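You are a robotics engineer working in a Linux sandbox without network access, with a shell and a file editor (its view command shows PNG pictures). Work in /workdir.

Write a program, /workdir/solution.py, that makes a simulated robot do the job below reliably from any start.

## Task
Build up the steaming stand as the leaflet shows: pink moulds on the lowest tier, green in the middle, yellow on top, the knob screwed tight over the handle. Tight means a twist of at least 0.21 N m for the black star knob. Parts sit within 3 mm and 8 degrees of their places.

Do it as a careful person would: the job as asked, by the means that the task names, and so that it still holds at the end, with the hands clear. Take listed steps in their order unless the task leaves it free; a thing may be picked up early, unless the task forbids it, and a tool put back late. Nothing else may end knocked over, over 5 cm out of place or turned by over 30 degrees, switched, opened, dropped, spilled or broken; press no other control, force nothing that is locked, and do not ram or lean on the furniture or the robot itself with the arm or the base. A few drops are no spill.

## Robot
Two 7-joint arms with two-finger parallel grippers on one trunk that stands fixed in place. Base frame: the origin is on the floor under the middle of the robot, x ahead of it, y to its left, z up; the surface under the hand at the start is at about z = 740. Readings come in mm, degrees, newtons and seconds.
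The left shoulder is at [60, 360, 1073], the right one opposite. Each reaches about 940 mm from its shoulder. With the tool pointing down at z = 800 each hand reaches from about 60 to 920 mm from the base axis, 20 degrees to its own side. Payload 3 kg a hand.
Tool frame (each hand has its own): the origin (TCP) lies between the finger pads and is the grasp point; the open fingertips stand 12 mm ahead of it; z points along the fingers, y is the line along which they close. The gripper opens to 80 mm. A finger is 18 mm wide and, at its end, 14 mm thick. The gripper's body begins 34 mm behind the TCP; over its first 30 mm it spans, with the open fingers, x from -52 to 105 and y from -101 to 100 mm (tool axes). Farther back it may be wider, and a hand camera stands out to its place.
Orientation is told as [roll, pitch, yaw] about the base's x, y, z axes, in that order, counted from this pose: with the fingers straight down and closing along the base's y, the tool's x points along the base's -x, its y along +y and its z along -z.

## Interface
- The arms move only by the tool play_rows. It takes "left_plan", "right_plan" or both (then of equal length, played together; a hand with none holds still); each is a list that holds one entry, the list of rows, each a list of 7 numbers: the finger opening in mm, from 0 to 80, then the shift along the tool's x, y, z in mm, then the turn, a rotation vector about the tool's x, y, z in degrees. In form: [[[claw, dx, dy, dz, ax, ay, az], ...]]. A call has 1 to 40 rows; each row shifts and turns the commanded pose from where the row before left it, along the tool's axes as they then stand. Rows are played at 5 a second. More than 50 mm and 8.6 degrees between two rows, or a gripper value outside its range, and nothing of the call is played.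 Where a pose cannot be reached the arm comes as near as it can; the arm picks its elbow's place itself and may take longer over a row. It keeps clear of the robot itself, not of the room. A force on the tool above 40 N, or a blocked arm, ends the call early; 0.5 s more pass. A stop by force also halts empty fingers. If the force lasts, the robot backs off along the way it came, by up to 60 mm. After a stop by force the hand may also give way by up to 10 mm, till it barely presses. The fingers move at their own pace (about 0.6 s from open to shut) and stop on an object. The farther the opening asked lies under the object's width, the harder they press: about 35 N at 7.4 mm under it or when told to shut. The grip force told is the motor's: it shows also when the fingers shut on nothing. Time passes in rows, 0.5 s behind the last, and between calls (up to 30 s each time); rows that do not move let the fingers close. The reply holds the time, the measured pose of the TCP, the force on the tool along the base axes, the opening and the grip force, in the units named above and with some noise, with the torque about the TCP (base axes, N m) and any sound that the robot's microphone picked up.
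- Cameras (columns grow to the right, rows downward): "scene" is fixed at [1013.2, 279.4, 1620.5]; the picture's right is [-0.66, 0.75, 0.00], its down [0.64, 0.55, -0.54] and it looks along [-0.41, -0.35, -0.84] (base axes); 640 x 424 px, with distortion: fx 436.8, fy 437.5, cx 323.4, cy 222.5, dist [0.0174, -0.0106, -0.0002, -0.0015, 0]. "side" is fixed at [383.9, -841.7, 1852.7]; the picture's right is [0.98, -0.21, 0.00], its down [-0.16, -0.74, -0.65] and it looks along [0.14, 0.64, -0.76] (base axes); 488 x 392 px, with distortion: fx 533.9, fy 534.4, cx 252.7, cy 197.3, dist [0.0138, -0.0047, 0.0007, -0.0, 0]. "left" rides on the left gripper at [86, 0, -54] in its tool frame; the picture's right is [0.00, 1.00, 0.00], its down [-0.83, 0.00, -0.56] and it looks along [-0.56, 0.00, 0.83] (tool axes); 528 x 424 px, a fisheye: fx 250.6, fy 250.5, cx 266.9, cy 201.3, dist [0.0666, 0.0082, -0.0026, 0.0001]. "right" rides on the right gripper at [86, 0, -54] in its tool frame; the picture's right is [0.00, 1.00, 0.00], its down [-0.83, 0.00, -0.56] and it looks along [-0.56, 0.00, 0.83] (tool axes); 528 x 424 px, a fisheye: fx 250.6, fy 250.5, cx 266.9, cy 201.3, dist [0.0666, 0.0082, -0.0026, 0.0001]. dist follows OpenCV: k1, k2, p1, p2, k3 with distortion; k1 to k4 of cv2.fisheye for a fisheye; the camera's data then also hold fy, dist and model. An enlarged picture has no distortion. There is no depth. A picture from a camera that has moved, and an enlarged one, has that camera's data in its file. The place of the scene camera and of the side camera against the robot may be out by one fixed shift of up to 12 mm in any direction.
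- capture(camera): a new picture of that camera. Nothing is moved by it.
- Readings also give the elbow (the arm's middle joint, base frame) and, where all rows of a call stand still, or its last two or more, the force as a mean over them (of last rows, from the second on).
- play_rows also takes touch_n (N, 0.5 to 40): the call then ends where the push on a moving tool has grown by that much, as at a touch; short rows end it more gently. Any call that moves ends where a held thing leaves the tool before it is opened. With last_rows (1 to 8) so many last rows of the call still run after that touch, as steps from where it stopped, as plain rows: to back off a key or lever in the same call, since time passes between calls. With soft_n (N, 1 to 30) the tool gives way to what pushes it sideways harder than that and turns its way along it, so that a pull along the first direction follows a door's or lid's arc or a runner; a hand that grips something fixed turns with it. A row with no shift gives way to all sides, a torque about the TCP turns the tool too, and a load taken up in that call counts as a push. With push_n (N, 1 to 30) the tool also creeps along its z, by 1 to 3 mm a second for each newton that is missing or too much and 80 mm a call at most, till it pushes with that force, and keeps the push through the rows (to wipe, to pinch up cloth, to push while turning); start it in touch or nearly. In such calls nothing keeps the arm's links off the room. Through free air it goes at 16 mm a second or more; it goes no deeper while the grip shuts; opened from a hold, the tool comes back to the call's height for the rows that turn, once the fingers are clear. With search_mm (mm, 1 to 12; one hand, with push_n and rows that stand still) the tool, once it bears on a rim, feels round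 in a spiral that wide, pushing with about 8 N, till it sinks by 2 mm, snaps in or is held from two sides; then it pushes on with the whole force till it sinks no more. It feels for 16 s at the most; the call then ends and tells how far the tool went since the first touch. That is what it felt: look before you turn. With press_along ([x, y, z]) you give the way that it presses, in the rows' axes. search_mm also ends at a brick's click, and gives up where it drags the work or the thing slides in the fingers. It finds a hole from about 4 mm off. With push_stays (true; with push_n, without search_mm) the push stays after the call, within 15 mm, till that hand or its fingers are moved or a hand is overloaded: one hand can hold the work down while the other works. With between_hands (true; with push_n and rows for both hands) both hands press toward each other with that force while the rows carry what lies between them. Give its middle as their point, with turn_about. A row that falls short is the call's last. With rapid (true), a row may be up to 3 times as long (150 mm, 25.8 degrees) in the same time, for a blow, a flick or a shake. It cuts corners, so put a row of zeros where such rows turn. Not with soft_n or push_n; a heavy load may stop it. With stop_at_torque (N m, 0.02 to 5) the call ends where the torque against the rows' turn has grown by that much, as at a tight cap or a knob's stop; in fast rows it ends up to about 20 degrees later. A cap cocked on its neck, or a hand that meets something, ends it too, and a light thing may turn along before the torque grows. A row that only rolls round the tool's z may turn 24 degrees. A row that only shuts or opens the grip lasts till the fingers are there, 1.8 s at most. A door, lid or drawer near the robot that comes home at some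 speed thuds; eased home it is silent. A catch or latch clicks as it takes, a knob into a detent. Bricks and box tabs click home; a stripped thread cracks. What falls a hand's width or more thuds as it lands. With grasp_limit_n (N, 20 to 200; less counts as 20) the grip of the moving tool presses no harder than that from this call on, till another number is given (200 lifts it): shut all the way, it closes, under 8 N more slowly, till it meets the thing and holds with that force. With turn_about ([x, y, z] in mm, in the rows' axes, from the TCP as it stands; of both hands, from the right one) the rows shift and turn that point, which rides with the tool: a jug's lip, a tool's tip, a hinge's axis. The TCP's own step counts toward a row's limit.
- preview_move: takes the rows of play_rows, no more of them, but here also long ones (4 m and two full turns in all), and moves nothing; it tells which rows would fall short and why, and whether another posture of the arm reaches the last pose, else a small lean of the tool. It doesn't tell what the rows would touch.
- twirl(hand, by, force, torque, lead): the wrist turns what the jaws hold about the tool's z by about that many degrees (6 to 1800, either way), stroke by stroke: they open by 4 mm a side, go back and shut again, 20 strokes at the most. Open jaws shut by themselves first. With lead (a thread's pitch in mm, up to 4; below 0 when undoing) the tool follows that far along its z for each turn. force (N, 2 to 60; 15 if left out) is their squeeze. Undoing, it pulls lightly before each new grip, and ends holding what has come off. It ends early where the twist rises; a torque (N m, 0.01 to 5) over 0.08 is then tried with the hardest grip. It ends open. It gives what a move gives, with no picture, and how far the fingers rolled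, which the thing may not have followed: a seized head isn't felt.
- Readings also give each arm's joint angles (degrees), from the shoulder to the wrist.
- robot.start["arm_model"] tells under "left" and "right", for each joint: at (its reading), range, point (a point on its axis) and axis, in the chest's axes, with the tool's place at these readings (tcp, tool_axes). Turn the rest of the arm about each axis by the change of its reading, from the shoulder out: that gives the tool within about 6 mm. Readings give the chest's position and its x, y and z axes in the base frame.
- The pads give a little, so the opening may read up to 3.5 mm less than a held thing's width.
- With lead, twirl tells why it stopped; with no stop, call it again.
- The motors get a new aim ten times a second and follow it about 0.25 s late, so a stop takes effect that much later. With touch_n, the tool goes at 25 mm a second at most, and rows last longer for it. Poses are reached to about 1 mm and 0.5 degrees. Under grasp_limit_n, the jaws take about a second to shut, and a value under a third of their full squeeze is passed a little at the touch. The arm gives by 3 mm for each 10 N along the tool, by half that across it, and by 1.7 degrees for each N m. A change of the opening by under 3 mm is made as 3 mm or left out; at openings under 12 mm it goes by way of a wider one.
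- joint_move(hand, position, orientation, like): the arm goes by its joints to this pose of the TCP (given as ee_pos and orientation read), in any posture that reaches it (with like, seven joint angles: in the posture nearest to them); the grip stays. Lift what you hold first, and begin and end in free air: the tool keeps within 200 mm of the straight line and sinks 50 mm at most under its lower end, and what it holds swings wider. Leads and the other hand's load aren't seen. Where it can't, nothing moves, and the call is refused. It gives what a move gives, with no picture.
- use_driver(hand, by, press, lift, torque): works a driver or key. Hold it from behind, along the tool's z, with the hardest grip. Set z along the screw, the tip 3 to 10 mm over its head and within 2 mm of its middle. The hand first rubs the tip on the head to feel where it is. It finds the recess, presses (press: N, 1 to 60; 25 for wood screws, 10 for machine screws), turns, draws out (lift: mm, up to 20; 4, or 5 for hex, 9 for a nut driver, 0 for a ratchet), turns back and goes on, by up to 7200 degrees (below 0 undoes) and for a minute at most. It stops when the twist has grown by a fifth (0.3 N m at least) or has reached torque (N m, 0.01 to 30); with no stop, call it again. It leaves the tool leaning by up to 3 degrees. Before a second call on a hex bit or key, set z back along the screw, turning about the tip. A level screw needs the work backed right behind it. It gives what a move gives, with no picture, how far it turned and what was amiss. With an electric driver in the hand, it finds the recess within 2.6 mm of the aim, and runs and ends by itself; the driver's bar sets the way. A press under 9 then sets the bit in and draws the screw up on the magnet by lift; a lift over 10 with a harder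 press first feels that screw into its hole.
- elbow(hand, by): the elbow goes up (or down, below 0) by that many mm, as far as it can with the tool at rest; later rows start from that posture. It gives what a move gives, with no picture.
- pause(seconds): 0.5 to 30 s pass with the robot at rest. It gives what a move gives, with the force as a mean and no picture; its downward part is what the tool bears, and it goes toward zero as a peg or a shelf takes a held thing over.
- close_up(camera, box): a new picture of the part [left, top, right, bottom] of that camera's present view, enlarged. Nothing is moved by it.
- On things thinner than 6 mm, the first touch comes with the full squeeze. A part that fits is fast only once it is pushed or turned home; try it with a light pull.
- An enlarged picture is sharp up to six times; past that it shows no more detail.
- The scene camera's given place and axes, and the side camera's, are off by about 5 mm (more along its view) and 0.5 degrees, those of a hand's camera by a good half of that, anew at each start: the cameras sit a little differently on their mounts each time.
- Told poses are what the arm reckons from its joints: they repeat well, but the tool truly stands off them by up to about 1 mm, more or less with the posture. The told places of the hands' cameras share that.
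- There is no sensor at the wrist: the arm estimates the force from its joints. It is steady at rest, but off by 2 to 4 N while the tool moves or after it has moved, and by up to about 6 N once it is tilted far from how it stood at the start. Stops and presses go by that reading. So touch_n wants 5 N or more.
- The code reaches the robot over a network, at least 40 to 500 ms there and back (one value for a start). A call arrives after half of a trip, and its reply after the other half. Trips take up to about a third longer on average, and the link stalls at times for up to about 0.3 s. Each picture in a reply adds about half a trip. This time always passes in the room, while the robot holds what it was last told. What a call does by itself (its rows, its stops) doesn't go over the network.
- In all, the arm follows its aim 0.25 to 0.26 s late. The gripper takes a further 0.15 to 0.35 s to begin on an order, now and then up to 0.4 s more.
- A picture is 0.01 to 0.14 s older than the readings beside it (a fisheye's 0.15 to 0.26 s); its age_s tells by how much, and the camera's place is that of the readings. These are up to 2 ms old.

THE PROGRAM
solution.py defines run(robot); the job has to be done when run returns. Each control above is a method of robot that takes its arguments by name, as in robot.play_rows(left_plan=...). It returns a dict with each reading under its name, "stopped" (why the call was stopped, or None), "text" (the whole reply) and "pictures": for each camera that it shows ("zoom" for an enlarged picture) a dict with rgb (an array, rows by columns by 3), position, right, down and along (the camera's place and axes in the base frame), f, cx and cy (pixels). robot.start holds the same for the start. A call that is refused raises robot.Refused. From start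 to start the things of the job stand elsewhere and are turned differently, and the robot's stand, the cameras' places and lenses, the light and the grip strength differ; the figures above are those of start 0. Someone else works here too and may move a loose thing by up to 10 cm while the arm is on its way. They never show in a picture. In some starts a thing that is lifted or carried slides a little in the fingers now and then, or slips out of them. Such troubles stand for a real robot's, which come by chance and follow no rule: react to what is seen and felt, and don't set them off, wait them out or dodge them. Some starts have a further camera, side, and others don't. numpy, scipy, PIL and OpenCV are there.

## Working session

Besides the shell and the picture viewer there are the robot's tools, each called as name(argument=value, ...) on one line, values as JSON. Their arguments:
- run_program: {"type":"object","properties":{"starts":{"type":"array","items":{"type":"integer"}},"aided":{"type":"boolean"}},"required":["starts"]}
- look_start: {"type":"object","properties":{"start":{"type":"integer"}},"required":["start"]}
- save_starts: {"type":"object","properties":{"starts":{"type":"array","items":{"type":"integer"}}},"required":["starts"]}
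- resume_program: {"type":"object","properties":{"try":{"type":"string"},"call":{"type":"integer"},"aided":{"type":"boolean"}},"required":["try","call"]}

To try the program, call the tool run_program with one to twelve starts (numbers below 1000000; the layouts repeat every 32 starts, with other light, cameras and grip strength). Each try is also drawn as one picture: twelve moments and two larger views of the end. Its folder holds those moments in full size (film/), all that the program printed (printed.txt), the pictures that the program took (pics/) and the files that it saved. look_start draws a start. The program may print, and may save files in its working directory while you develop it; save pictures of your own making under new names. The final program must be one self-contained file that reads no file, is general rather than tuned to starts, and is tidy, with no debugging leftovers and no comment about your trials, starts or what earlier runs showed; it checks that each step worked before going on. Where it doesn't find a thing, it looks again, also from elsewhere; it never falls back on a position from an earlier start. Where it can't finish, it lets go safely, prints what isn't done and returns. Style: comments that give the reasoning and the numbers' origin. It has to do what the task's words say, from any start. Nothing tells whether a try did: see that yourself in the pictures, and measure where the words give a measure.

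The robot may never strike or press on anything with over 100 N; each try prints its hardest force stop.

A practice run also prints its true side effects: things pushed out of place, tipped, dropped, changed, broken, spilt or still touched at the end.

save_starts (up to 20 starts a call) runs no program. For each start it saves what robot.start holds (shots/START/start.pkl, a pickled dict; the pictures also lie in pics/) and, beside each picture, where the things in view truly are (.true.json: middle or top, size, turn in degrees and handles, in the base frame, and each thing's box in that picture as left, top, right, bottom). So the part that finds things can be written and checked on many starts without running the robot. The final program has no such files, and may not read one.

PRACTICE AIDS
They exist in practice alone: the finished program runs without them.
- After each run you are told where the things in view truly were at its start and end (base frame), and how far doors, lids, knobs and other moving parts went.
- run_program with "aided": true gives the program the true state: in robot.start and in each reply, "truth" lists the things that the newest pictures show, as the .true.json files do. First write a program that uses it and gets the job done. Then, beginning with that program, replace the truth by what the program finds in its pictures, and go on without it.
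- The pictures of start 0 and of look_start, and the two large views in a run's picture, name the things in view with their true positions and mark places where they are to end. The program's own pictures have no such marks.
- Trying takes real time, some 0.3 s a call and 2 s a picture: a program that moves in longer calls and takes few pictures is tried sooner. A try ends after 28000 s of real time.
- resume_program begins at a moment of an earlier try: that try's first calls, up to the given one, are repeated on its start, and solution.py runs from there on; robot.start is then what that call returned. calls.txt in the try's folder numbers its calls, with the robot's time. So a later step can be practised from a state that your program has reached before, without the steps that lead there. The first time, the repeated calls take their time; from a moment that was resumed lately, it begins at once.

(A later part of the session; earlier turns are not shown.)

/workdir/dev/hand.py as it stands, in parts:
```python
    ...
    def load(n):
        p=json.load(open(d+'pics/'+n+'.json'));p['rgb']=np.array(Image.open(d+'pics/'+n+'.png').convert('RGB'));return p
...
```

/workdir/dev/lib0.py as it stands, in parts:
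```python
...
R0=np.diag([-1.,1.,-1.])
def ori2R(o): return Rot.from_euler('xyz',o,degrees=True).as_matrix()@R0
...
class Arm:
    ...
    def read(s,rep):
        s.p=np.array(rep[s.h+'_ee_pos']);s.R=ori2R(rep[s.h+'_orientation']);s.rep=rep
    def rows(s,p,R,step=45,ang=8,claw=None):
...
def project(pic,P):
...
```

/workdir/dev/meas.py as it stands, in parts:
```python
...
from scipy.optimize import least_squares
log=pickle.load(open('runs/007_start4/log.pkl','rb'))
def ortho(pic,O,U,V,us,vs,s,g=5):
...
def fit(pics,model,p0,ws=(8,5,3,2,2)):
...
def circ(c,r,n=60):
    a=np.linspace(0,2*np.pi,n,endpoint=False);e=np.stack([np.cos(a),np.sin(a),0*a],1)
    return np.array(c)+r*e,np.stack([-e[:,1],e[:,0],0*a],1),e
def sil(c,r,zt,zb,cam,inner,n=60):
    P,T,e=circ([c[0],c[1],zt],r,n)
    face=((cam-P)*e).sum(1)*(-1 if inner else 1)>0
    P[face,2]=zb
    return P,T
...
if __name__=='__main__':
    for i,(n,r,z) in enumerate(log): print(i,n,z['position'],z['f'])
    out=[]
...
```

View /workdir/view/a.png

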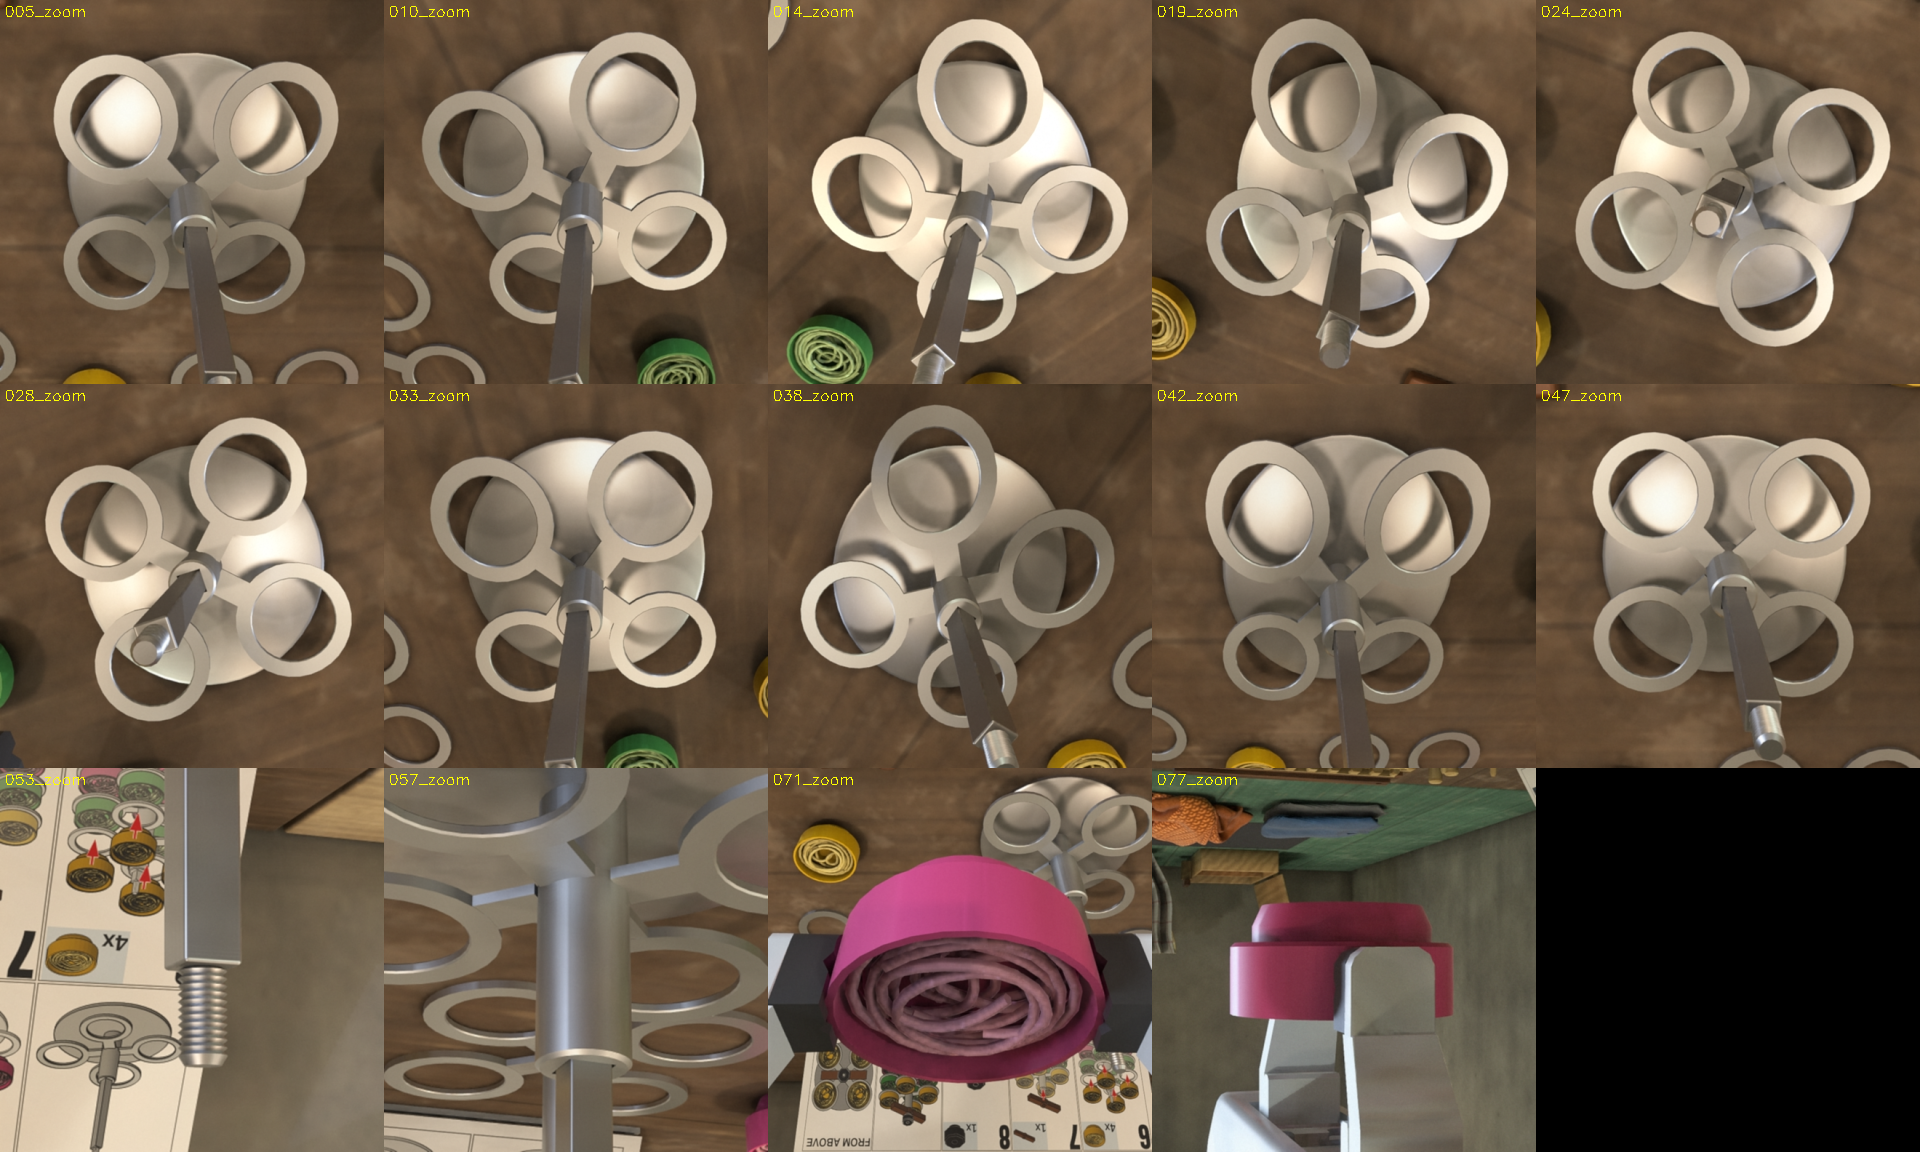

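```bash
cd /workdir; cat > dev/ba.py <<'E'
import sys,pickle,numpy as np,cv2
sys.path.insert(0,'dev')
from lib0 import *
from meas import fit,sil,circ,draw,ortho,grad
from PIL import Image
from scipy.optimize import least_squares
np.set_printoptions(suppress=True,linewidth=150)
log,moves,am=pickle.load(open('runs/008_start2/log.pkl','rb'))
pics=[l[2] for l in log if l[0]=='stand']
def corr(pic,m):
    A=np.stack([pic['right'],pic['down'],pic['along']],1)
    B=A@Rot.from_rotvec(np.radians(m[3:6])).as_matrix()
    return dict(pic,position=pic['position']+A@m[:3],right=B[:,0],down=B[:,1],along=B[:,2])
def rings(p,cam,d=(56.6,23,31,3)):
    Ps=[];Ts=[]
    for j in range(4):
        a=np.radians(p[3]+45+90*j);c=p[:2]+d[0]*np.array([np.cos(a),np.sin(a)])
        for r,inner in ((d[1],1),(d[2],0)):
            P,T=sil(c,r,p[2],p[2]-d[3],cam,inner);Ps.append(P);Ts.append(T)
    return np.vstack(Ps),np.vstack(Ts)
def edges(pic,im,P,T,w):
    q=project(pic,P);t=project(pic,P+T*0.1)-q;n=np.stack([t[:,1],-t[:,0]],1);n/=np.linalg.norm(n,axis=1)[:,None]
    s=np.arange(-w-1,w+1.01,0.25)
    S=(q[:,None]+n[:,None]*s[None,:,None]).astype(np.float32)
    pr=cv2.remap(im,S[...,0],S[...,1],cv2.INTER_CUBIC)
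    g=np.linalg.norm(pr[:,8:]-pr[:,:-8],axis=2);ss=s[4:-4]
    j=g.argmax(1);ok=(j>0)&(j<len(ss)-1)&(g.max(1)>0.04)
    return q+n*ss[j][:,None],n,ok
obs=[]
for pic in pics:
    p=fit([pic],lambda p,k:rings(p,pic['position']),[657,35,770,-2],(16,12,8,8,5,3,2,2))
    im=cv2.GaussianBlur(pic['rgb'].astype(np.float32),(0,0),1.0)/100
    obs.append(edges(pic,im,*rings(p,pic['position']),2.5))
def res(x,each=False):
    out=[]
    for k,(pic,(o,n,ok)) in enumerate(zip(pics,obs)):
        c=corr(pic,x[4:10]);pp=x[:4].copy();pp[:3]+=x[14+3*k:17+3*k]
        out.append((((project(c,rings(pp,pic['position'],x[10:14])[0])-o)*n).sum(1))[ok])
    return np.concatenate(out+[x[14:]*1.0])
x0=np.r_[657,35,770,-2,np.zeros(6),56.6,23,31,3,np.zeros(3*len(pics))]
r=least_squares(res,x0,loss='soft_l1',f_scale=0.5);x=r.x
print(x[:14].round(2),np.median(abs(r.fun)));print(x[14:].reshape(-1,3).round(2))
pickle.dump(x,open('dev/ba2.pkl','wb'))
m=x[4:10]
ims=[]
for l in log:
    if l[0]=='side':
        c=corr(l[2],m);v=np.r_[x[:2],0]-c['position'];v[2]=0;v/=np.linalg.norm(v);U=np.array([v[1],-v[0],0])
        print(np.degrees(np.arctan2(v[1],v[0])),c['position'])
        ims.append(ortho(c,[x[0],x[1],0],U,[0,0,-1],(-20,20),(-945,-895),18) if not ims else ortho(c,[x[0],x[1],0],U,[0,0,-1],(-30,30),(-830,-740),10))
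Image.fromarray(np.hstack(ims)).save('view/a.png')
E
python3 dev/ba.py
```

```text
fit [654.39  36.59 777.62  -1.98] med 0.48 422
fit [655.47  33.16 777.87  -2.08] med 0.49 403
fit [658.98  32.83 778.31  -1.98] med 0.53 415
fit [660.68  35.66 778.24  -2.15] med 0.5 412
fit [657.06  34.74 778.57  -2.05] med 0.47 453
fit [657.06  34.73 778.53  -2.01] med 0.5 456
fit [656.14  32.95 777.81  -2.03] med 0.49 410
fit [656.42  38.6  777.89  -2.02] med 0.27 420
fit [653.21  36.63 776.78  -1.99] med 0.49 413
fit [656.23  36.59 778.52  -2.04] med 0.26 405
[656.78  35.06 777.43  -1.88  -0.7   -0.33   8.07  -0.16  -0.01  -0.17  55.23  22.26  30.23   1.  ] 0.3902264811479917
[[-0.02  0.08 -0.19]
 [ 0.1   0.01  0.12]
 [-0.02  0.01  0.48]
 [ 0.11 -0.22  0.09]
 [-0.07  0.02 -0.01]
 [-0.04 -0.12  0.03]
 [ 0.28  0.07  0.18]
 [-0.29 -0.04 -0.34]
 [ 0.04 -0.06 -0.28]
 [-0.08  0.26 -0.02]]
20.289296389531653 [480.04538914 -30.28009754 953.23092214]
20.277915417294263 [440.9540526  -44.68339363 892.15103467]
```

View /workdir/view/a.png

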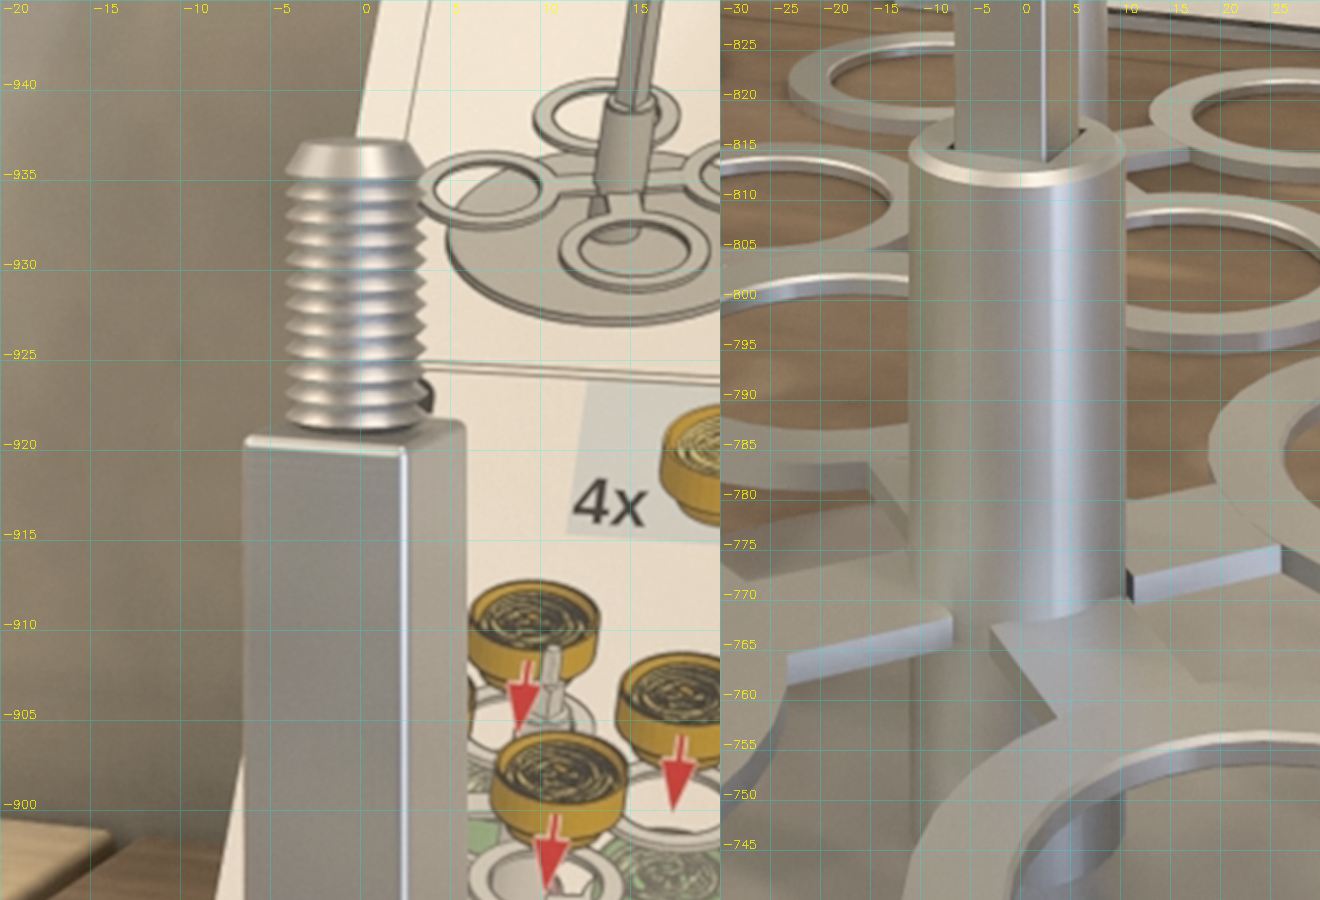

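```bash
cd /workdir; cat > dev/ba2.py <<'E'
exec(open('dev/ba.py').read().split('obs=[]')[0])
def rings(p,cam,d=(56.57,22.9,31,3)):
    Ps=[];Ts=[];V=[]
    for j in range(4):
        a=np.radians(p[3]+45+90*j);c=p[:2]+d[0]*np.array([np.cos(a),np.sin(a)])
        for r,inner in ((d[1],1),(d[2],0)):
            P,T,e=circ([c[0],c[1],p[2]],r,80);Ps.append(P);Ts.append(T)
            v=cam-P;v/=np.linalg.norm(v,axis=1)[:,None]
            V.append((v*e).sum(1)*(-1 if inner else 1)<0.03)
    return np.vstack(Ps),np.vstack(Ts),np.concatenate(V)
obs=[]
for pic in pics:
    p=fit([pic],lambda p,k:rings(p,pic['position'])[:2],[657,35,770,-2],(16,12,8,8,5,3,2,2))
    im=cv2.GaussianBlur(pic['rgb'].astype(np.float32),(0,0),1.0)/100
    P,T,V=rings(p,pic['position'])
    o,n,ok=edges(pic,im,P,T,3.5)
    obs.append((o,n,ok&V))
for free in ([0,1,1],[1,1,1]):
  def res(x,each=False):
    out=[]
    for k,(pic,(o,n,ok)) in enumerate(zip(pics,obs)):
        c=corr(pic,x[4:10]);pp=x[:4].copy();pp[:3]+=x[14+3*k:17+3*k]
        out.append((((project(c,rings(pp,pic['position'],x[10:14])[0])-o)*n).sum(1))[ok])
    return np.concatenate(out+[x[14:]*1.0,(x[10:13]-[56.57,22.9,31])*(1-np.array(free))*1000])
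  x0=np.r_[657,35,770,-2,np.zeros(6),56.57,23,31,3,np.zeros(3*len(pics))]
  r=least_squares(res,x0,loss='soft_l1',f_scale=0.3);x=r.x
  print(x[:14].round(2),np.median(abs(r.fun)));print(x[14:].reshape(-1,3).round(2).T)
  if not free[0]: X=x
x=X;m=x[4:10]
ims=[]
for l in log:
    if l[0]=='side':
        c=corr(l[2],m);v=np.r_[x[:2],0]-c['position'];v[2]=0;v/=np.linalg.norm(v);U=np.array([v[1],-v[0],0])
        ims.append(ortho(c,[x[0],x[1],0],U,[0,0,-1],(-20,20),(-945,-895),18) if not ims else ortho(c,[x[0],x[1],0],U,[0,0,-1],(-30,30),(-830,-740),10))
Image.fromarray(np.hstack(ims)).save('view/a.png')
E
python3 dev/ba2.py
```

```text
fit [654.25  36.57 777.67  -2.07] med 0.49 498
fit [655.38  32.85 777.99  -2.06] med 0.27 516
fit [659.12  32.76 778.1   -1.99] med 0.5 538
fit [660.78  35.69 777.99  -2.1 ] med 0.46 523
fit [657.16  34.73 778.37  -2.07] med 0.48 562
fit [657.18  34.73 778.35  -2.06] med 0.45 540
fit [656.08  32.6  778.02  -2.04] med 0.47 528
fit [656.4   38.67 777.77  -2.04] med 0.3 504
fit [652.91  36.64 776.85  -2.11] med 0.44 478
fit [656.2   36.6  778.43  -2.09] med 0.49 492
[657.33  35.57 772.1   -1.96  -0.91  -0.93   6.04  -0.08   0.01  -0.09  56.57  22.86  31.03   5.97] 0.2284739279505456
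[[ 0.02  0.03 -0.05  0.13 -0.05  0.04  0.23 -0.25 -0.03 -0.08]
 [ 0.08 -0.03 -0.   -0.26  0.13 -0.08  0.01 -0.03  0.01  0.15]
 [-0.05  0.1   0.21  0.06 -0.22 -0.15  0.17 -0.21  0.04  0.02]]
[655.32  33.5  794.02  -1.96  -0.81   3.27  14.85  -0.08   0.01  -0.09  50.87  20.55  27.9   86.01] 0.22811288373112173
[[-0.05  0.05  0.02  0.12 -0.07  0.    0.21 -0.22  0.02 -0.09]
 [ 0.11 -0.02 -0.02 -0.22  0.13 -0.1   0.   -0.05  0.01  0.14]
 [-0.04  0.09  0.23  0.07 -0.16 -0.13  0.1  -0.26  0.1  -0.04]]
```

View /workdir/view/a.png

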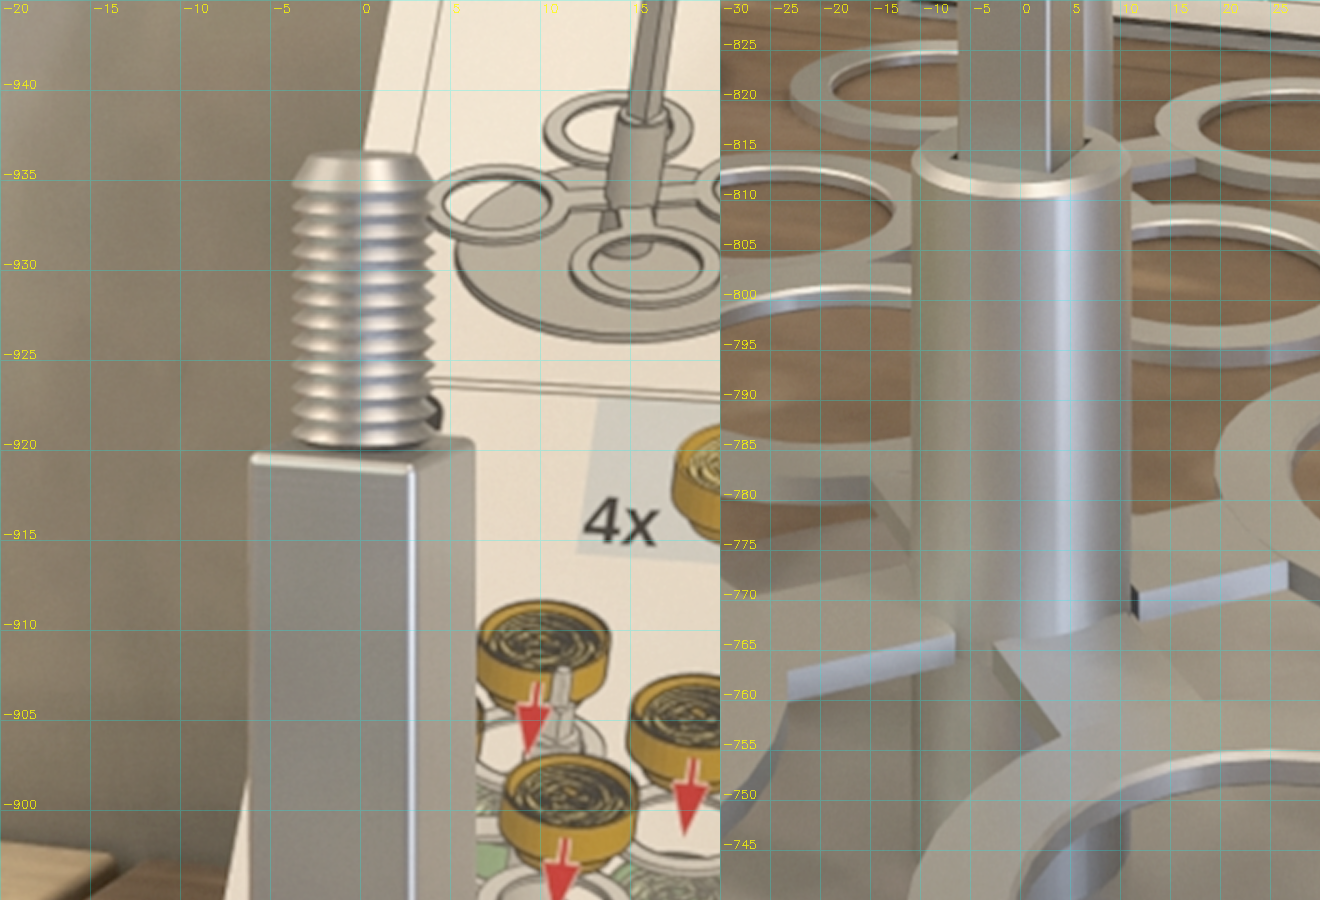

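```bash
cd /workdir; cat > dev/meas2.py <<'E'
exec(open('dev/ba2.py').read().split('obs=[]\nfor pic in pics:\n    p=fit([pic],lambda p,k:rings(p,pic[\'position\'])[:2]')[0])
log2=log
log=pickle.load(open('runs/007_start4/log.pkl','rb'))
pics=[log[i][2] for i in (9,10,13)];init=[[708,-78,769,0],[710,-78,766,0],[893,-195,738,4]]
obs=[]
for pic,p0 in zip(pics,init):
    p=fit([pic],lambda p,k:rings(p,pic['position'])[:2],p0,(8,8,5,3,2,2))
    im=cv2.GaussianBlur(pic['rgb'].astype(np.float32),(0,0),1.0)/100
    P,T,V=rings(p,pic['position']);o,n,ok=edges(pic,im,P,T,3.5);obs.append((o,n,ok&V))
def res(x):
    out=[]
    for k,(pic,(o,n,ok)) in enumerate(zip(pics,obs)):
        pp=np.r_[x[6:8],771,x[8]] if k<2 else np.r_[x[9:11],743,x[11]]
        out.append((((project(corr(pic,x[:6]),rings(pp,pic['position'])[0])-o)*n).sum(1))[ok])
    return np.concatenate(out+[x[:3]/3,x[3:6]/0.3,(x[6:8]-[708,-78])*3,(x[9:11]-[892,-195])*3])
x=least_squares(res,np.r_[np.zeros(6),708,-78,0,892,-195,4],loss='soft_l1',f_scale=0.3).x;print(x.round(2))
m=x[:6]
def ax(a): a=np.radians(a);return [np.cos(a),np.sin(a),0],[np.sin(a),-np.cos(a),0]
a=ortho(corr(log[14][2],m),[x[9],x[10],786],*ax(x[11]),(-15,15),(-15,15),20,2)
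b=ortho(corr(log[16][2],m),[851,-52,754],*ax(-6),(-15,15),(-15,15),20,2)
c=ortho(corr(log[3][2],m),[586,-128,760],*ax(0),(-15,25),(-20,20),15,2)
d=ortho(corr(log[15][2],m),[851,-52,753],*ax(-6),(-60,60),(-30,30),10,5)
cc=corr(log[5][2],m)
e=ortho(cc,[590,-128,0],[np.sin(np.radians(-10)),-np.cos(np.radians(-10)),0],[0,0,-1],(-20,20),(-772,-732),15,2)
Image.fromarray(np.vstack([np.hstack([a,b,c]),np.hstack([d,e])])).save('view/a.png')
Image.fromarray(cv2.resize(log2[-1][2]['rgb'][150:470,80:440],None,fx=3,fy=3,interpolation=cv2.INTER_CUBIC)).save('view/b.png')
E
python3 dev/meas2.py
```

```text
fit [707.98 -77.77 768.56   0.11] med 0.48 503
fit [708.75 -78.12 767.44   0.19] med 0.43 488
fit [ 892.6  -194.87  738.6     3.98] med 0.46 472
[   8.1     2.37   -3.64    0.1    -0.91    0.9   708.02  -74.8    -0.9   891.77 -190.76    2.75]
```

View /workdir/view/a.png

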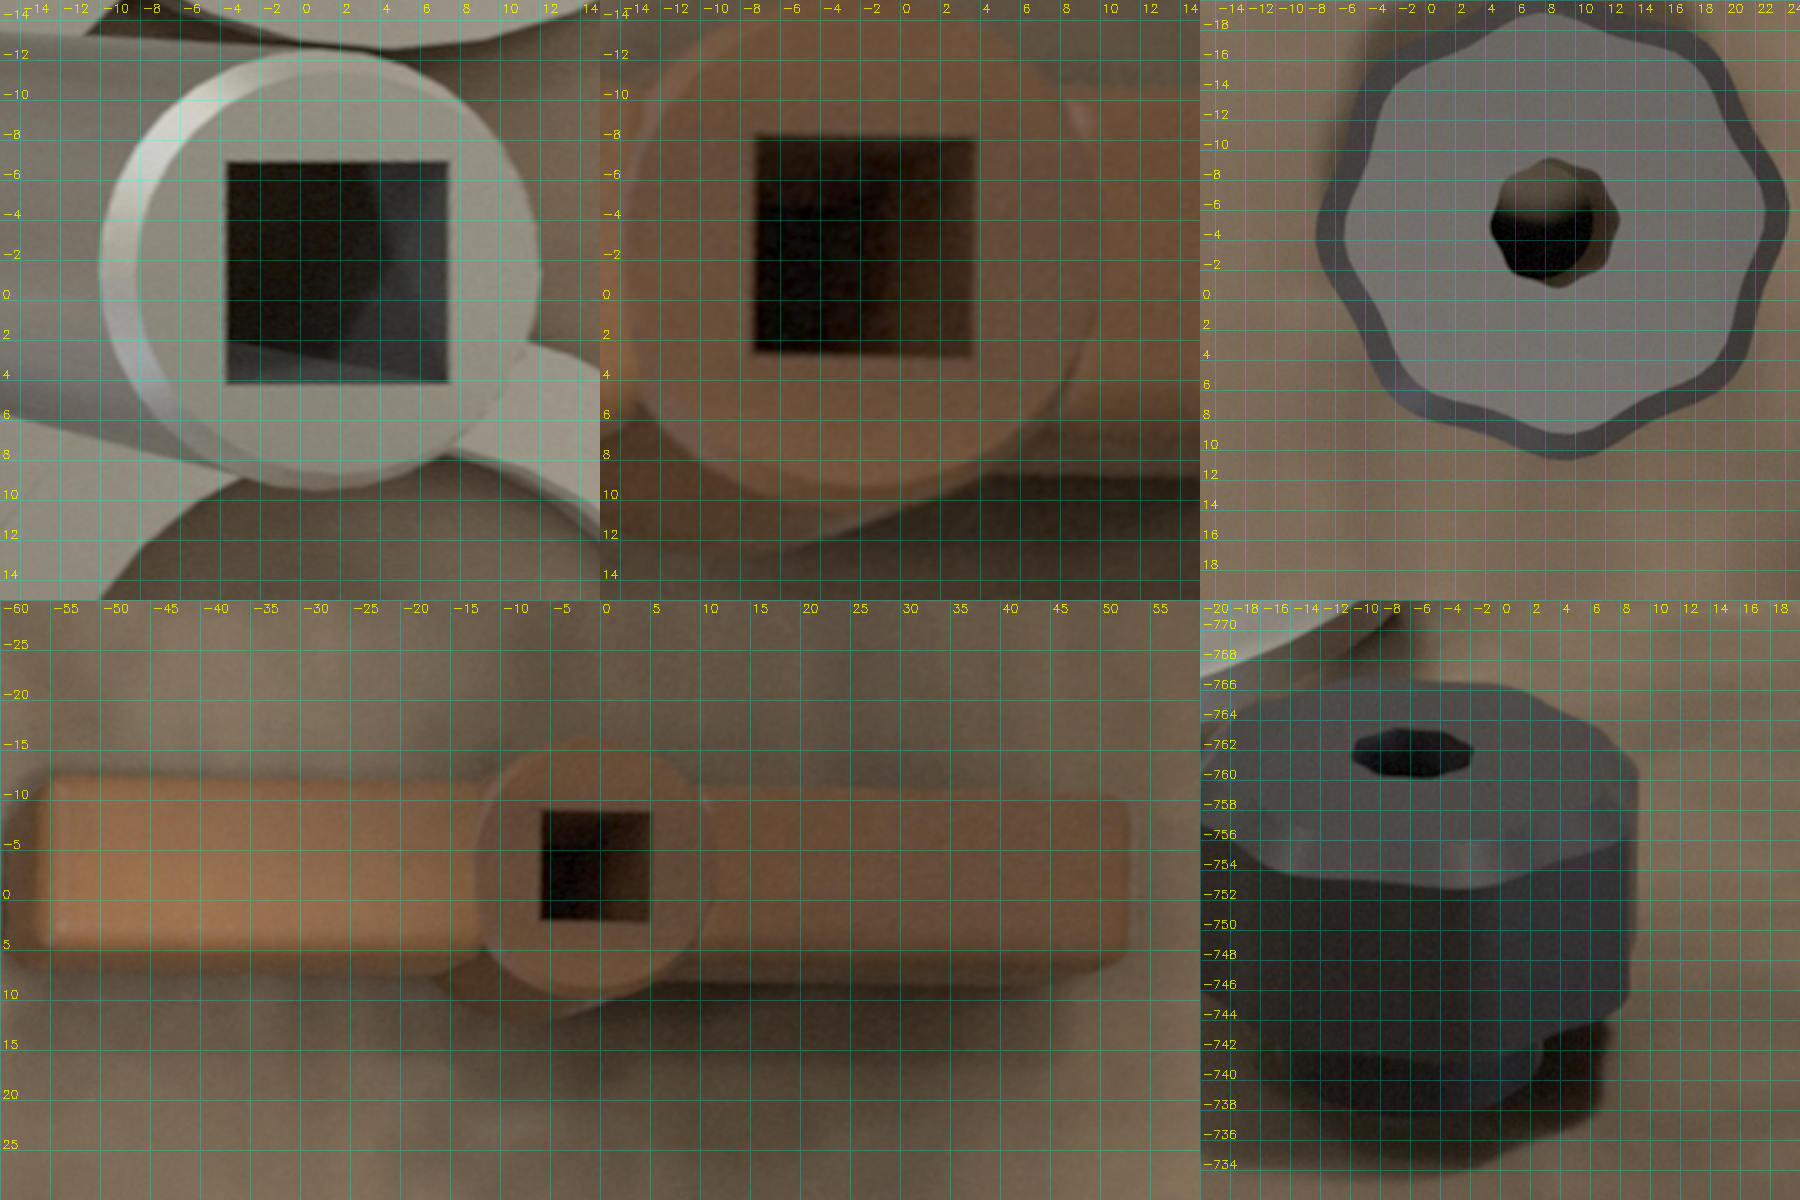

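View /workdir/view/b.png

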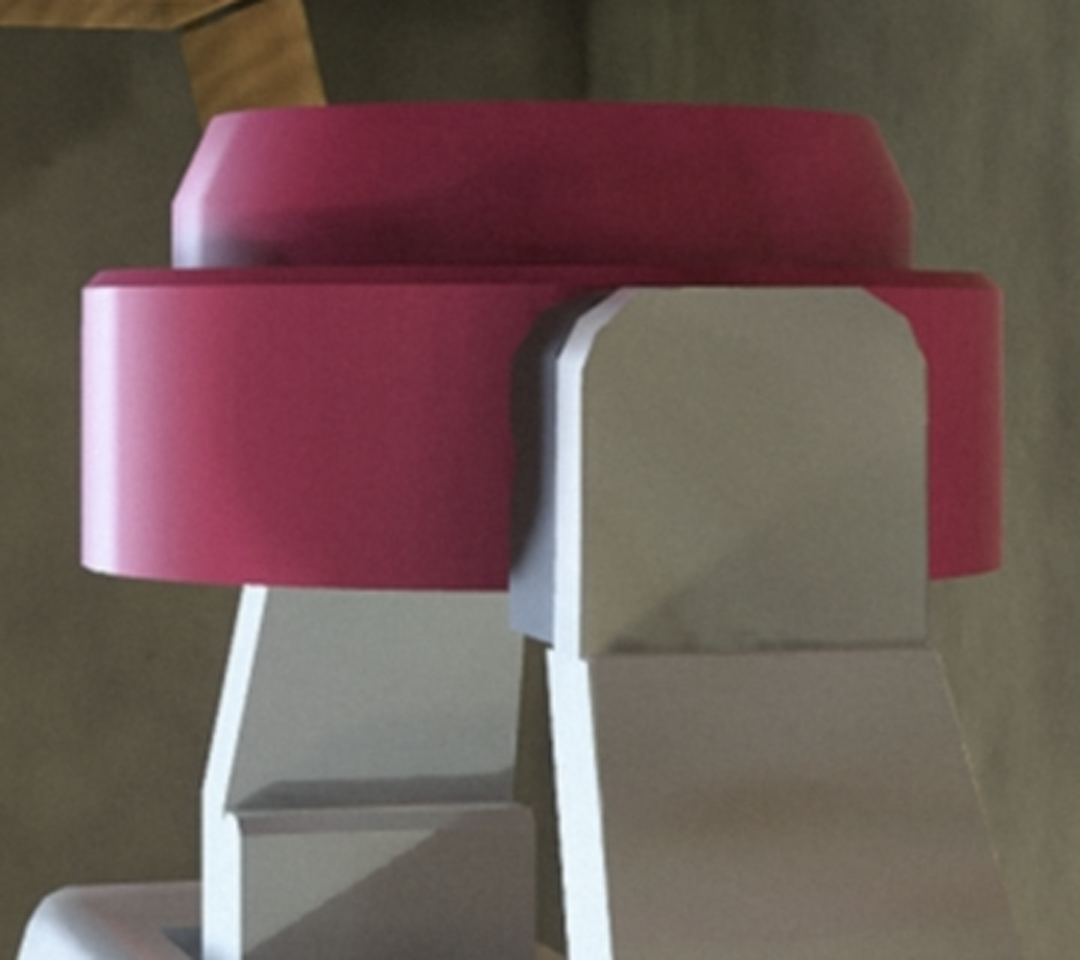

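```bash
cd /workdir; cat > dev/kin.py <<'E'
import sys,pickle,numpy as np
sys.path.insert(0,'dev')
from lib0 import *
np.set_printoptions(suppress=True,linewidth=150,precision=1)
log,moves,am=pickle.load(open('runs/008_start2/log.pkl','rb'))
def rod(a,t):
    K=np.array([[0,-a[2],a[1]],[a[2],0,-a[0]],[-a[1],a[0],0]]);return np.eye(3)+np.sin(t)*K+(1-np.cos(t))*K@K
class K:
    def __init__(s,m):
        s.at=np.array(m['at']);s.pt=np.array(m['point'])+[0,0,1073];s.ax=np.array(m['axis']);s.ax/=np.linalg.norm(s.ax,axis=1)[:,None]
        s.tcp=np.array(m['tcp'])+[0,0,1073];s.R=np.array(m['tool_axes']).T;s.rng=np.array(m['range'])
    def fk(s,q):
        R=np.eye(3);t=np.zeros(3);P=[];A=[]
        for i in range(7):
            P.append(R@s.pt[i]+t);A.append(R@s.ax[i]);Ri=rod(s.ax[i],np.radians(q[i]-s.at[i]));t=t+R@(s.pt[i]-Ri@s.pt[i]);R=R@Ri
        return R@s.tcp+t,R@s.R,np.array(P),np.array(A)
    def track(s,q,p1,R1,n=40):
        q=np.array(q,float);p0,R0,_,_=s.fk(q);rv=Rot.from_matrix(R1@R0.T).as_rotvec()
        for k in list(range(1,n+1))+[n]*2:
            pt=p0+(p1-p0)*k/n;Rt=Rot.from_rotvec(rv*k/n).as_matrix()@R0
            p,R,P,A=s.fk(q)
            J=np.vstack([np.cross(A,p-P).T/1000,A.T]);e=np.r_[(pt-p)/1000,Rot.from_matrix(Rt@R.T).as_rotvec()]
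            q+=np.degrees(J.T@np.linalg.solve(J@J.T+1e-5*np.eye(6),e))
        return q
k=K(am['right'])
for r0,p,R,r in moves:
    q=k.track(r0['right_joint angles'],p,R);qt=np.array(r['right_joint angles'])
    print(qt,q-qt,k.fk(q)[2][5]-k.fk(qt)[2][5],k.fk(qt)[0]-r['right_ee_pos'])
E
python3 dev/kin.py
```

```text
[25.8 29.1  8.9 90.  -5.  61.5 35.9] [ 0.2 -0.1 -0.4  0.2  0.3 -0.3 -0.2] [-0.1 -1.  -0.1] [-0.4  0.6 -0.7]
[ 16.9  30.2  19.7  89.8 -11.   61.9 -30.6] [-0.  -0.1  0.   0.2 -0.1 -0.1  0. ] [-0.7 -0.  -0.8] [0.4 0.2 1. ]
[  8.2  32.4  30.8  89.5 -18.   63.1 -96.8] [-0.1 -0.   0.1  0.2  0.  -0.2  0.1] [-0.5 -0.3 -1. ] [0.3 0.5 0.8]
[   0.4   35.6   41.3   89.4  -25.4   64.7 -158. ] [-0.2  0.1  0.2 -0.1  0.1  0.   0.3] [ 0.7 -0.6  0.3] [ 0.3 -0.2 -0.4]
[   5.3   22.    26.6  114.6  -54.7   16.6 -123.8] [-0.1  0.2  0.2 -0.3  0.1  0.5 -0.1] [1.  0.6 0.1] [-0.4  0.7  0.3]
[ 17.9  24.2  21.6 103.9 -49.1  46.7 -90.6] [-0.3  0.1  0.3 -0.  -0.1 -0.  -0.2] [ 0.5 -0.5 -0.4] [0.1 0.1 0.6]
[ 16.2  30.3  20.6  90.1 -11.6  61.7 -40.2] [-0.2 -0.   0.2 -0.1 -0.1  0.1 -0. ] [ 0.3 -0.2  0.9] [-0.   0.6 -0.1]
[33.9 28.8 -1.2 90.2  0.8 61.1 92.7] [-0.1 -0.1  0.2  0.  -0.2 -0.   0. ] [-0.8  0.7  0.8] [ 0.4 -0.6 -0.3]
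[ 30.6  23.    4.2 102.8 -15.   42.6  44.1] [-0.   0.   0.   0.1  0.1 -0.   0.1] [-0.  -0.4 -0.8] [-0.1  0.7 -0.2]
[23.5 42.7 10.3 65.9  3.6 89.  31.6] [-0.1  0.   0.1 -0.1 -0.1  0.   0. ] [ 0.1 -0.   0.8] [-0.4  0.4  0.5]
[ 26.1 -12.3  11.3 142.9 -33.7  28.9  64.3] [-0.5  0.   0.4  0.   0.5 -0.2 -0.2] [ 0.4 -0.6 -0.5] [-0.   0.2  0.2]
[  20.4   13.    10.   123.6 -100.7    9.1  106.7] [ 0.6 -0.  -0.3 -0.1 -1.2  0.1  1.1] [-0.8  2.   0.8] [ 0.4 -0.9  0.5]
[ 19.7  18.6  10.9 128.6 -83.7   8.5  90.4] [-0.5  0.   0.4  0.2  2.  -0.1 -2.2] [-0.5 -0.9 -0.9] [-0.1  0.  -0.4]
[ 19.  -12.4  18.3 142.8 -30.9  28.2  62.5] [ 1.  -0.2 -1.1  0.3 -0.2 -0.1  0.1] [-1.  -1.7 -0.1] [0.2 0.4 0.1]
[ 31.9 -20.6   7.7 151.7   4.1  48.5  36.1] [ 0.6  0.1 -0.5 -0.1 -0.7  0.4  0.9] [0.1 0.5 0.5] [-0.4  0.1 -0.3]
[ 30.8  12.2   6.9 155.5  -7.8  12.7  45.1] [ 1.1  0.1 -0.6 -0.2  1.6 -0.2 -1. ] [-0.9  2.6 -0.3] [ 0.6 -0.6  0.1]
[ 33.9  19.9   3.3 153.4 -10.8   7.3  48. ] [-0.3  0.1  0.3  0.   0.2 -0.6 -0.5] [-0.4 -0.2 -0.5] [-0.3 -0.4 -0.4]
[ 28.2  -6.8  12.  156.3   2.7  30.3  37.6] [ 0.9 -0.  -1.1  0.  -0.1  0.1  0.2] [ 0.5 -0.7  0.3] [0.2 0.2 0.2]
[ 25.8   0.9  10.6 128.7  -0.3  50.6  36.8] [ 0.4 -0.3 -0.3  0.4  0.2 -0.2 -0.3] [-1.8 -0.7  0.4] [ 0.4  0.3 -0.2]
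[ 27.5  -6.9  12.7 156.3   2.8  30.5  37.9] [ 0.3  0.  -0.4  0.   0.1 -0.1 -0.4] [ 0.3 -0.4 -0.2] [-0.3  0.1  0.1]
[ 33.7  19.8   3.7 153.4 -10.1   7.1  46.9] [-1.6  0.1  0.9 -0.  -2.9 -0.2  2.4] [ 2.3 -3.1 -0.6] [-0.1  0.3 -0.1]
[ 29.  -21.   10.6 151.8   5.2  48.8  35.4] [ 1.2  0.3 -1.1 -0.2 -0.8  0.1  0.8] [ 1.   1.  -0.1] [0.2 0.5 0. ]
```

```bash
cd /workdir; cat dev/lib0.py > solution.py; cat >> solution.py <<'E'
def run(robot):
    np.set_printoptions(suppress=True,precision=2,linewidth=160)
    A=Arm(robot,'right')
    cp=A.p.copy();cR=A.R.copy()
    def to(p,R,n,still=0,tag='',**kw):
        nonlocal cp,cR
        A.p,A.R=cp,cR
        rv=Rot.from_matrix(cR.T@R).as_rotvec();rows=[];Rk=cR
        for k in range(n):
            rows.append([80,*map(float,Rk.T@(p-cp)/n),*map(float,np.degrees(rv)/n)]);Rk=Rk@Rot.from_rotvec(rv/n).as_matrix()
        rows+=[[80,0,0,0,0,0,0]]*still
        r=robot.play_rows(right_plan=[rows],**kw);A.read(r)
        print(tag,'step',p-cp,n,'err',A.p-p,np.degrees(Rot.from_matrix(A.R@R.T).as_rotvec()),'F',r['right_force'],r['stopped'],r['clock'])
        cp,cR=np.array(p,float),R
    for P,R in ((np.array([600,-100,1020.]),ori2R([0,0,0])),(np.array([680,-60,1020.]),ori2R([0,0,215])@Rot.from_euler('y',45,degrees=True).as_matrix())):
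        if R[0,0]>0:
            to(cp,ori2R([0,0,110]),15);to(cp,ori2R([0,0,215]),15)
        to(P,R,10,2,'big')
        for d in ([3,0,0],[0,3,0],[-3,0,0],[0,0,3],[10,5,0],[0,0,20],[1.5,0,0],[0,-1.5,0]):
            to(P+d,R,1,2);to(P,R,1,2,'   back')
        for k in range(1,6): to(P-[0,0,4*k],R,4,0,'down',touch_n=6)
        to(P,R,1,2,'up')
        for k in range(1,6): to(P-[0,0,4*k],R,1,0,'down1')
        for k in range(1,5): to(cp,Rot.from_euler('z',0.3*k,degrees=True).as_matrix()@R,1,1,'turn')
E
```

```text
(no output)
```

run_program(starts=[2], aided=true)

```text
start 2: the program ran to its end; ended at 85 s after 66 calls; force stops 0; side effects: none; picture: runs/009_start2/film.png
truly, at the start (base frame, mm): steaming stand base middle [657.0, 35.0, 837.0], turned 178.0 degrees; pink nest mould middle [428.0, 59.0, 753.0], turned 153.0 degrees; pink nest mould middle [367.0, -106.0, 753.0], turned 64.0 degrees; pink nest mould middle [873.0, 226.0, 753.0], turned -83.0 degrees; pink nest mould middle [392.0, -247.0, 753.0], turned 16.0 degrees; steaming tier middle [851.0, 100.0, 763.0], turned -90.0 degrees; green nest mould middle [645.0, 185.0, 753.0], turned -83.0 degrees; green nest mould middle [487.0, -197.0, 753.0], turned 2.0 degrees; green nest mould middle [833.0, -302.0, 753.0], turned -77.0 degrees; green nest mould middle [452.0, 177.0, 753.0], turned 68.0 degrees; steaming tier middle [822.0, -157.0, 763.0], turned -91.0 degrees; yellow nest mould middle [535.0, 130.0, 753.0], turned -75.0 degrees; yellow nest mould middle [658.0, -171.0, 753.0], turned 101.0 degrees; yellow nest mould middle [562.0, -251.0, 753.0], turned 96.0 degrees; yellow nest mould middle [819.0, -28.0, 753.0], turned -156.0 degrees; wooden lifting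 handle middle [562.0, -110.0, 747.0], turned -87.0 degrees
truly, at the end (base frame, mm): steaming stand base middle [657.0, 35.0, 837.0], turned 178.0 degrees; pink nest mould middle [428.0, 59.0, 753.0], turned 153.0 degrees; pink nest mould middle [367.0, -106.0, 753.0], turned 64.0 degrees; pink nest mould middle [873.0, 226.0, 753.0], turned -83.0 degrees; pink nest mould middle [392.0, -247.0, 753.0], turned 16.0 degrees; steaming tier middle [851.0, 100.0, 763.0], turned -90.0 degrees; green nest mould middle [645.0, 185.0, 753.0], turned -83.0 degrees; green nest mould middle [487.0, -197.0, 753.0], turned 2.0 degrees; green nest mould middle [833.0, -302.0, 753.0], turned -77.0 degrees; green nest mould middle [452.0, 177.0, 753.0], turned 68.0 degrees; steaming tier middle [822.0, -157.0, 763.0], turned -91.0 degrees; yellow nest mould middle [535.0, 130.0, 753.0], turned -75.0 degrees; yellow nest mould middle [658.0, -171.0, 753.0], turned 101.0 degrees; yellow nest mould middle [562.0, -251.0, 753.0], turned 96.0 degrees; yellow nest mould middle [819.0, -28.0, 753.0], turned -156.0 degrees; wooden lifting handle middle [562.0, -110.0, 747.0], turned -87.0 degrees
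1, 1.2, -1.2] None 55.1
   back step [3. 0. 0.] 1 err [-0.5 -0.7 -0.3] [ 0.    0.12 -0.03] F [1.1, 0.6, -1.9] None 56.3
 step [0. 0. 3.] 1 err [-0.6 -0.6 -0.9] [ 0.    0.12 -0.03] F [0.8, 1.4, -1.2] None 57.5
   back step [ 0.  0. -3.] 1 err [-0.6 -0.3 -0.3] [ 0.    0.12 -0.03] F [1.1, 0.3, 0.3] None 58.7
 step [10.  5.  0.] 1 err [-0.8 -0.8 -0.8] [ 0.    0.12 -0.03] F [0.8, -0.6, -0.6] None 59.9
   back step [-10.  -5.   0.] 1 err [-0.3 -0.4  0. ] [0.   0.12 0.07] F [2.0, -0.4, -1.8] None 61.1
 step [ 0.  0. 20.] 1 err [-0.9 -0.6 -0.5] [0.   0.12 0.07] F [2.5, -0.3, 0.2] None 62.4
   back step [  0.   0. -20.] 1 err [-0.9 -0.4 -0.9] [ 0.    0.12 -0.03] F [3.1, -0.9, -0.9] None 63.6
 step [1.5 0.  0. ] 1 err [-0.6 -0.8 -0.7] [ 0.    0.12 -0.03] F [2.0, 0.0, -1.4] None 64.8
   back step [-1.5  0.   0. ] 1 err [-0.2 -0.4 -0.5] [ 0.    0.12 -0.03] F [2.8, 0.0, -1.1] None 66.0
 step [ 0.  -1.5  0. ] 1 err [-0.3 -0.2 -0.6] [ 0.    0.12 -0.03] F [2.5, 0.7, -2.3] None 67.2
   back step [0.  1.5 0. ] 1 err [ 0.  -0.7 -0.6] [ 0.    0.12 -0.03] F [2.4, 0.1, -1.7] None 68.4
down step [ 0.  0. -4.] 4 err [-0.2 -0.5 -0.3] [ 0.    0.12 -0.03] F [1.7, -0.3, -1.4] None 69.8
down step [ 0.  0. -4.] 4 err [-0.9 -0.9 -0.2] [ 0.    0.12 -0.03] F [1.1, 0.5, -1.4] None 71.2
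down step [ 0.  0. -4.] 4 err [-0.8 -0.6  0. ] [ 0.    0.12 -0.03] F [2.4, 1.3, -1.1] None 72.7
down step [ 0.  0. -4.] 4 err [-0.8 -0.4  0.3] [ 0.    0.12 -0.03] F [2.1, 1.0, 0.5] None 74.1
down step [ 0.  0. -4.] 4 err [-0.5 -0.8 -0.1] [ 0.    0.12 -0.03] F [2.2, 0.4, -0.3] None 75.5
up step [ 0.  0. 20.] 1 err [-1.  -0.6 -0.8] [0.   0.12 0.07] F [0.4, -0.7, -0.4] None 76.7
down1 step [ 0.  0. -4.] 1 err [-0.9 -0.1  0.2] [0.   0.12 0.07] F [1.2, 0.0, 0.2] None 77.5
down1 step [ 0.  0. -4.] 1 err [-0.6 -0.6 -0.2] [ 0.    0.12 -0.03] F [3.1, -0.8, 1.3] None 78.3
down1 step [ 0.  0. -4.] 1 err [-0.8 -0.4  0. ] [ 0.    0.12 -0.03] F [3.1, 0.6, -0.7] None 79.1
down1 step [ 0.  0. -4.] 1 err [-0.6 -0.6 -0.3] [0.   0.12 0.07] F [3.4, 0.1, 1.5] None 80.0
down1 step [ 0.  0. -4.] 1 err [-0.5 -1.1 -0.2] [ 0.06  0.04 -0.03] F [2.7, -0.3, 0.8] None 80.8
turn step [0. 0. 0.] 1 err [-0.7 -0.8 -0.2] [ 0.    0.12 -0.33] F [2.6, -0.4, 1.0] None 81.8
turn step [0. 0. 0.] 1 err [-0.6 -1.  -0.2] [-0.    0.12 -0.13] F [1.7, 0.5, 0.7] None 82.8
turn step [0. 0. 0.] 1 err [-0.5  0.1 -0.2] [-0.    0.12  0.07] F [1.4, -0.3, 0.1] None 83.8
turn step [0. 0. 0.] 1 err [-0.5  0.  -0.1] [-0.    0.12 -0.23] F [1.3, -0.1, 0.1] None 84.8
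```

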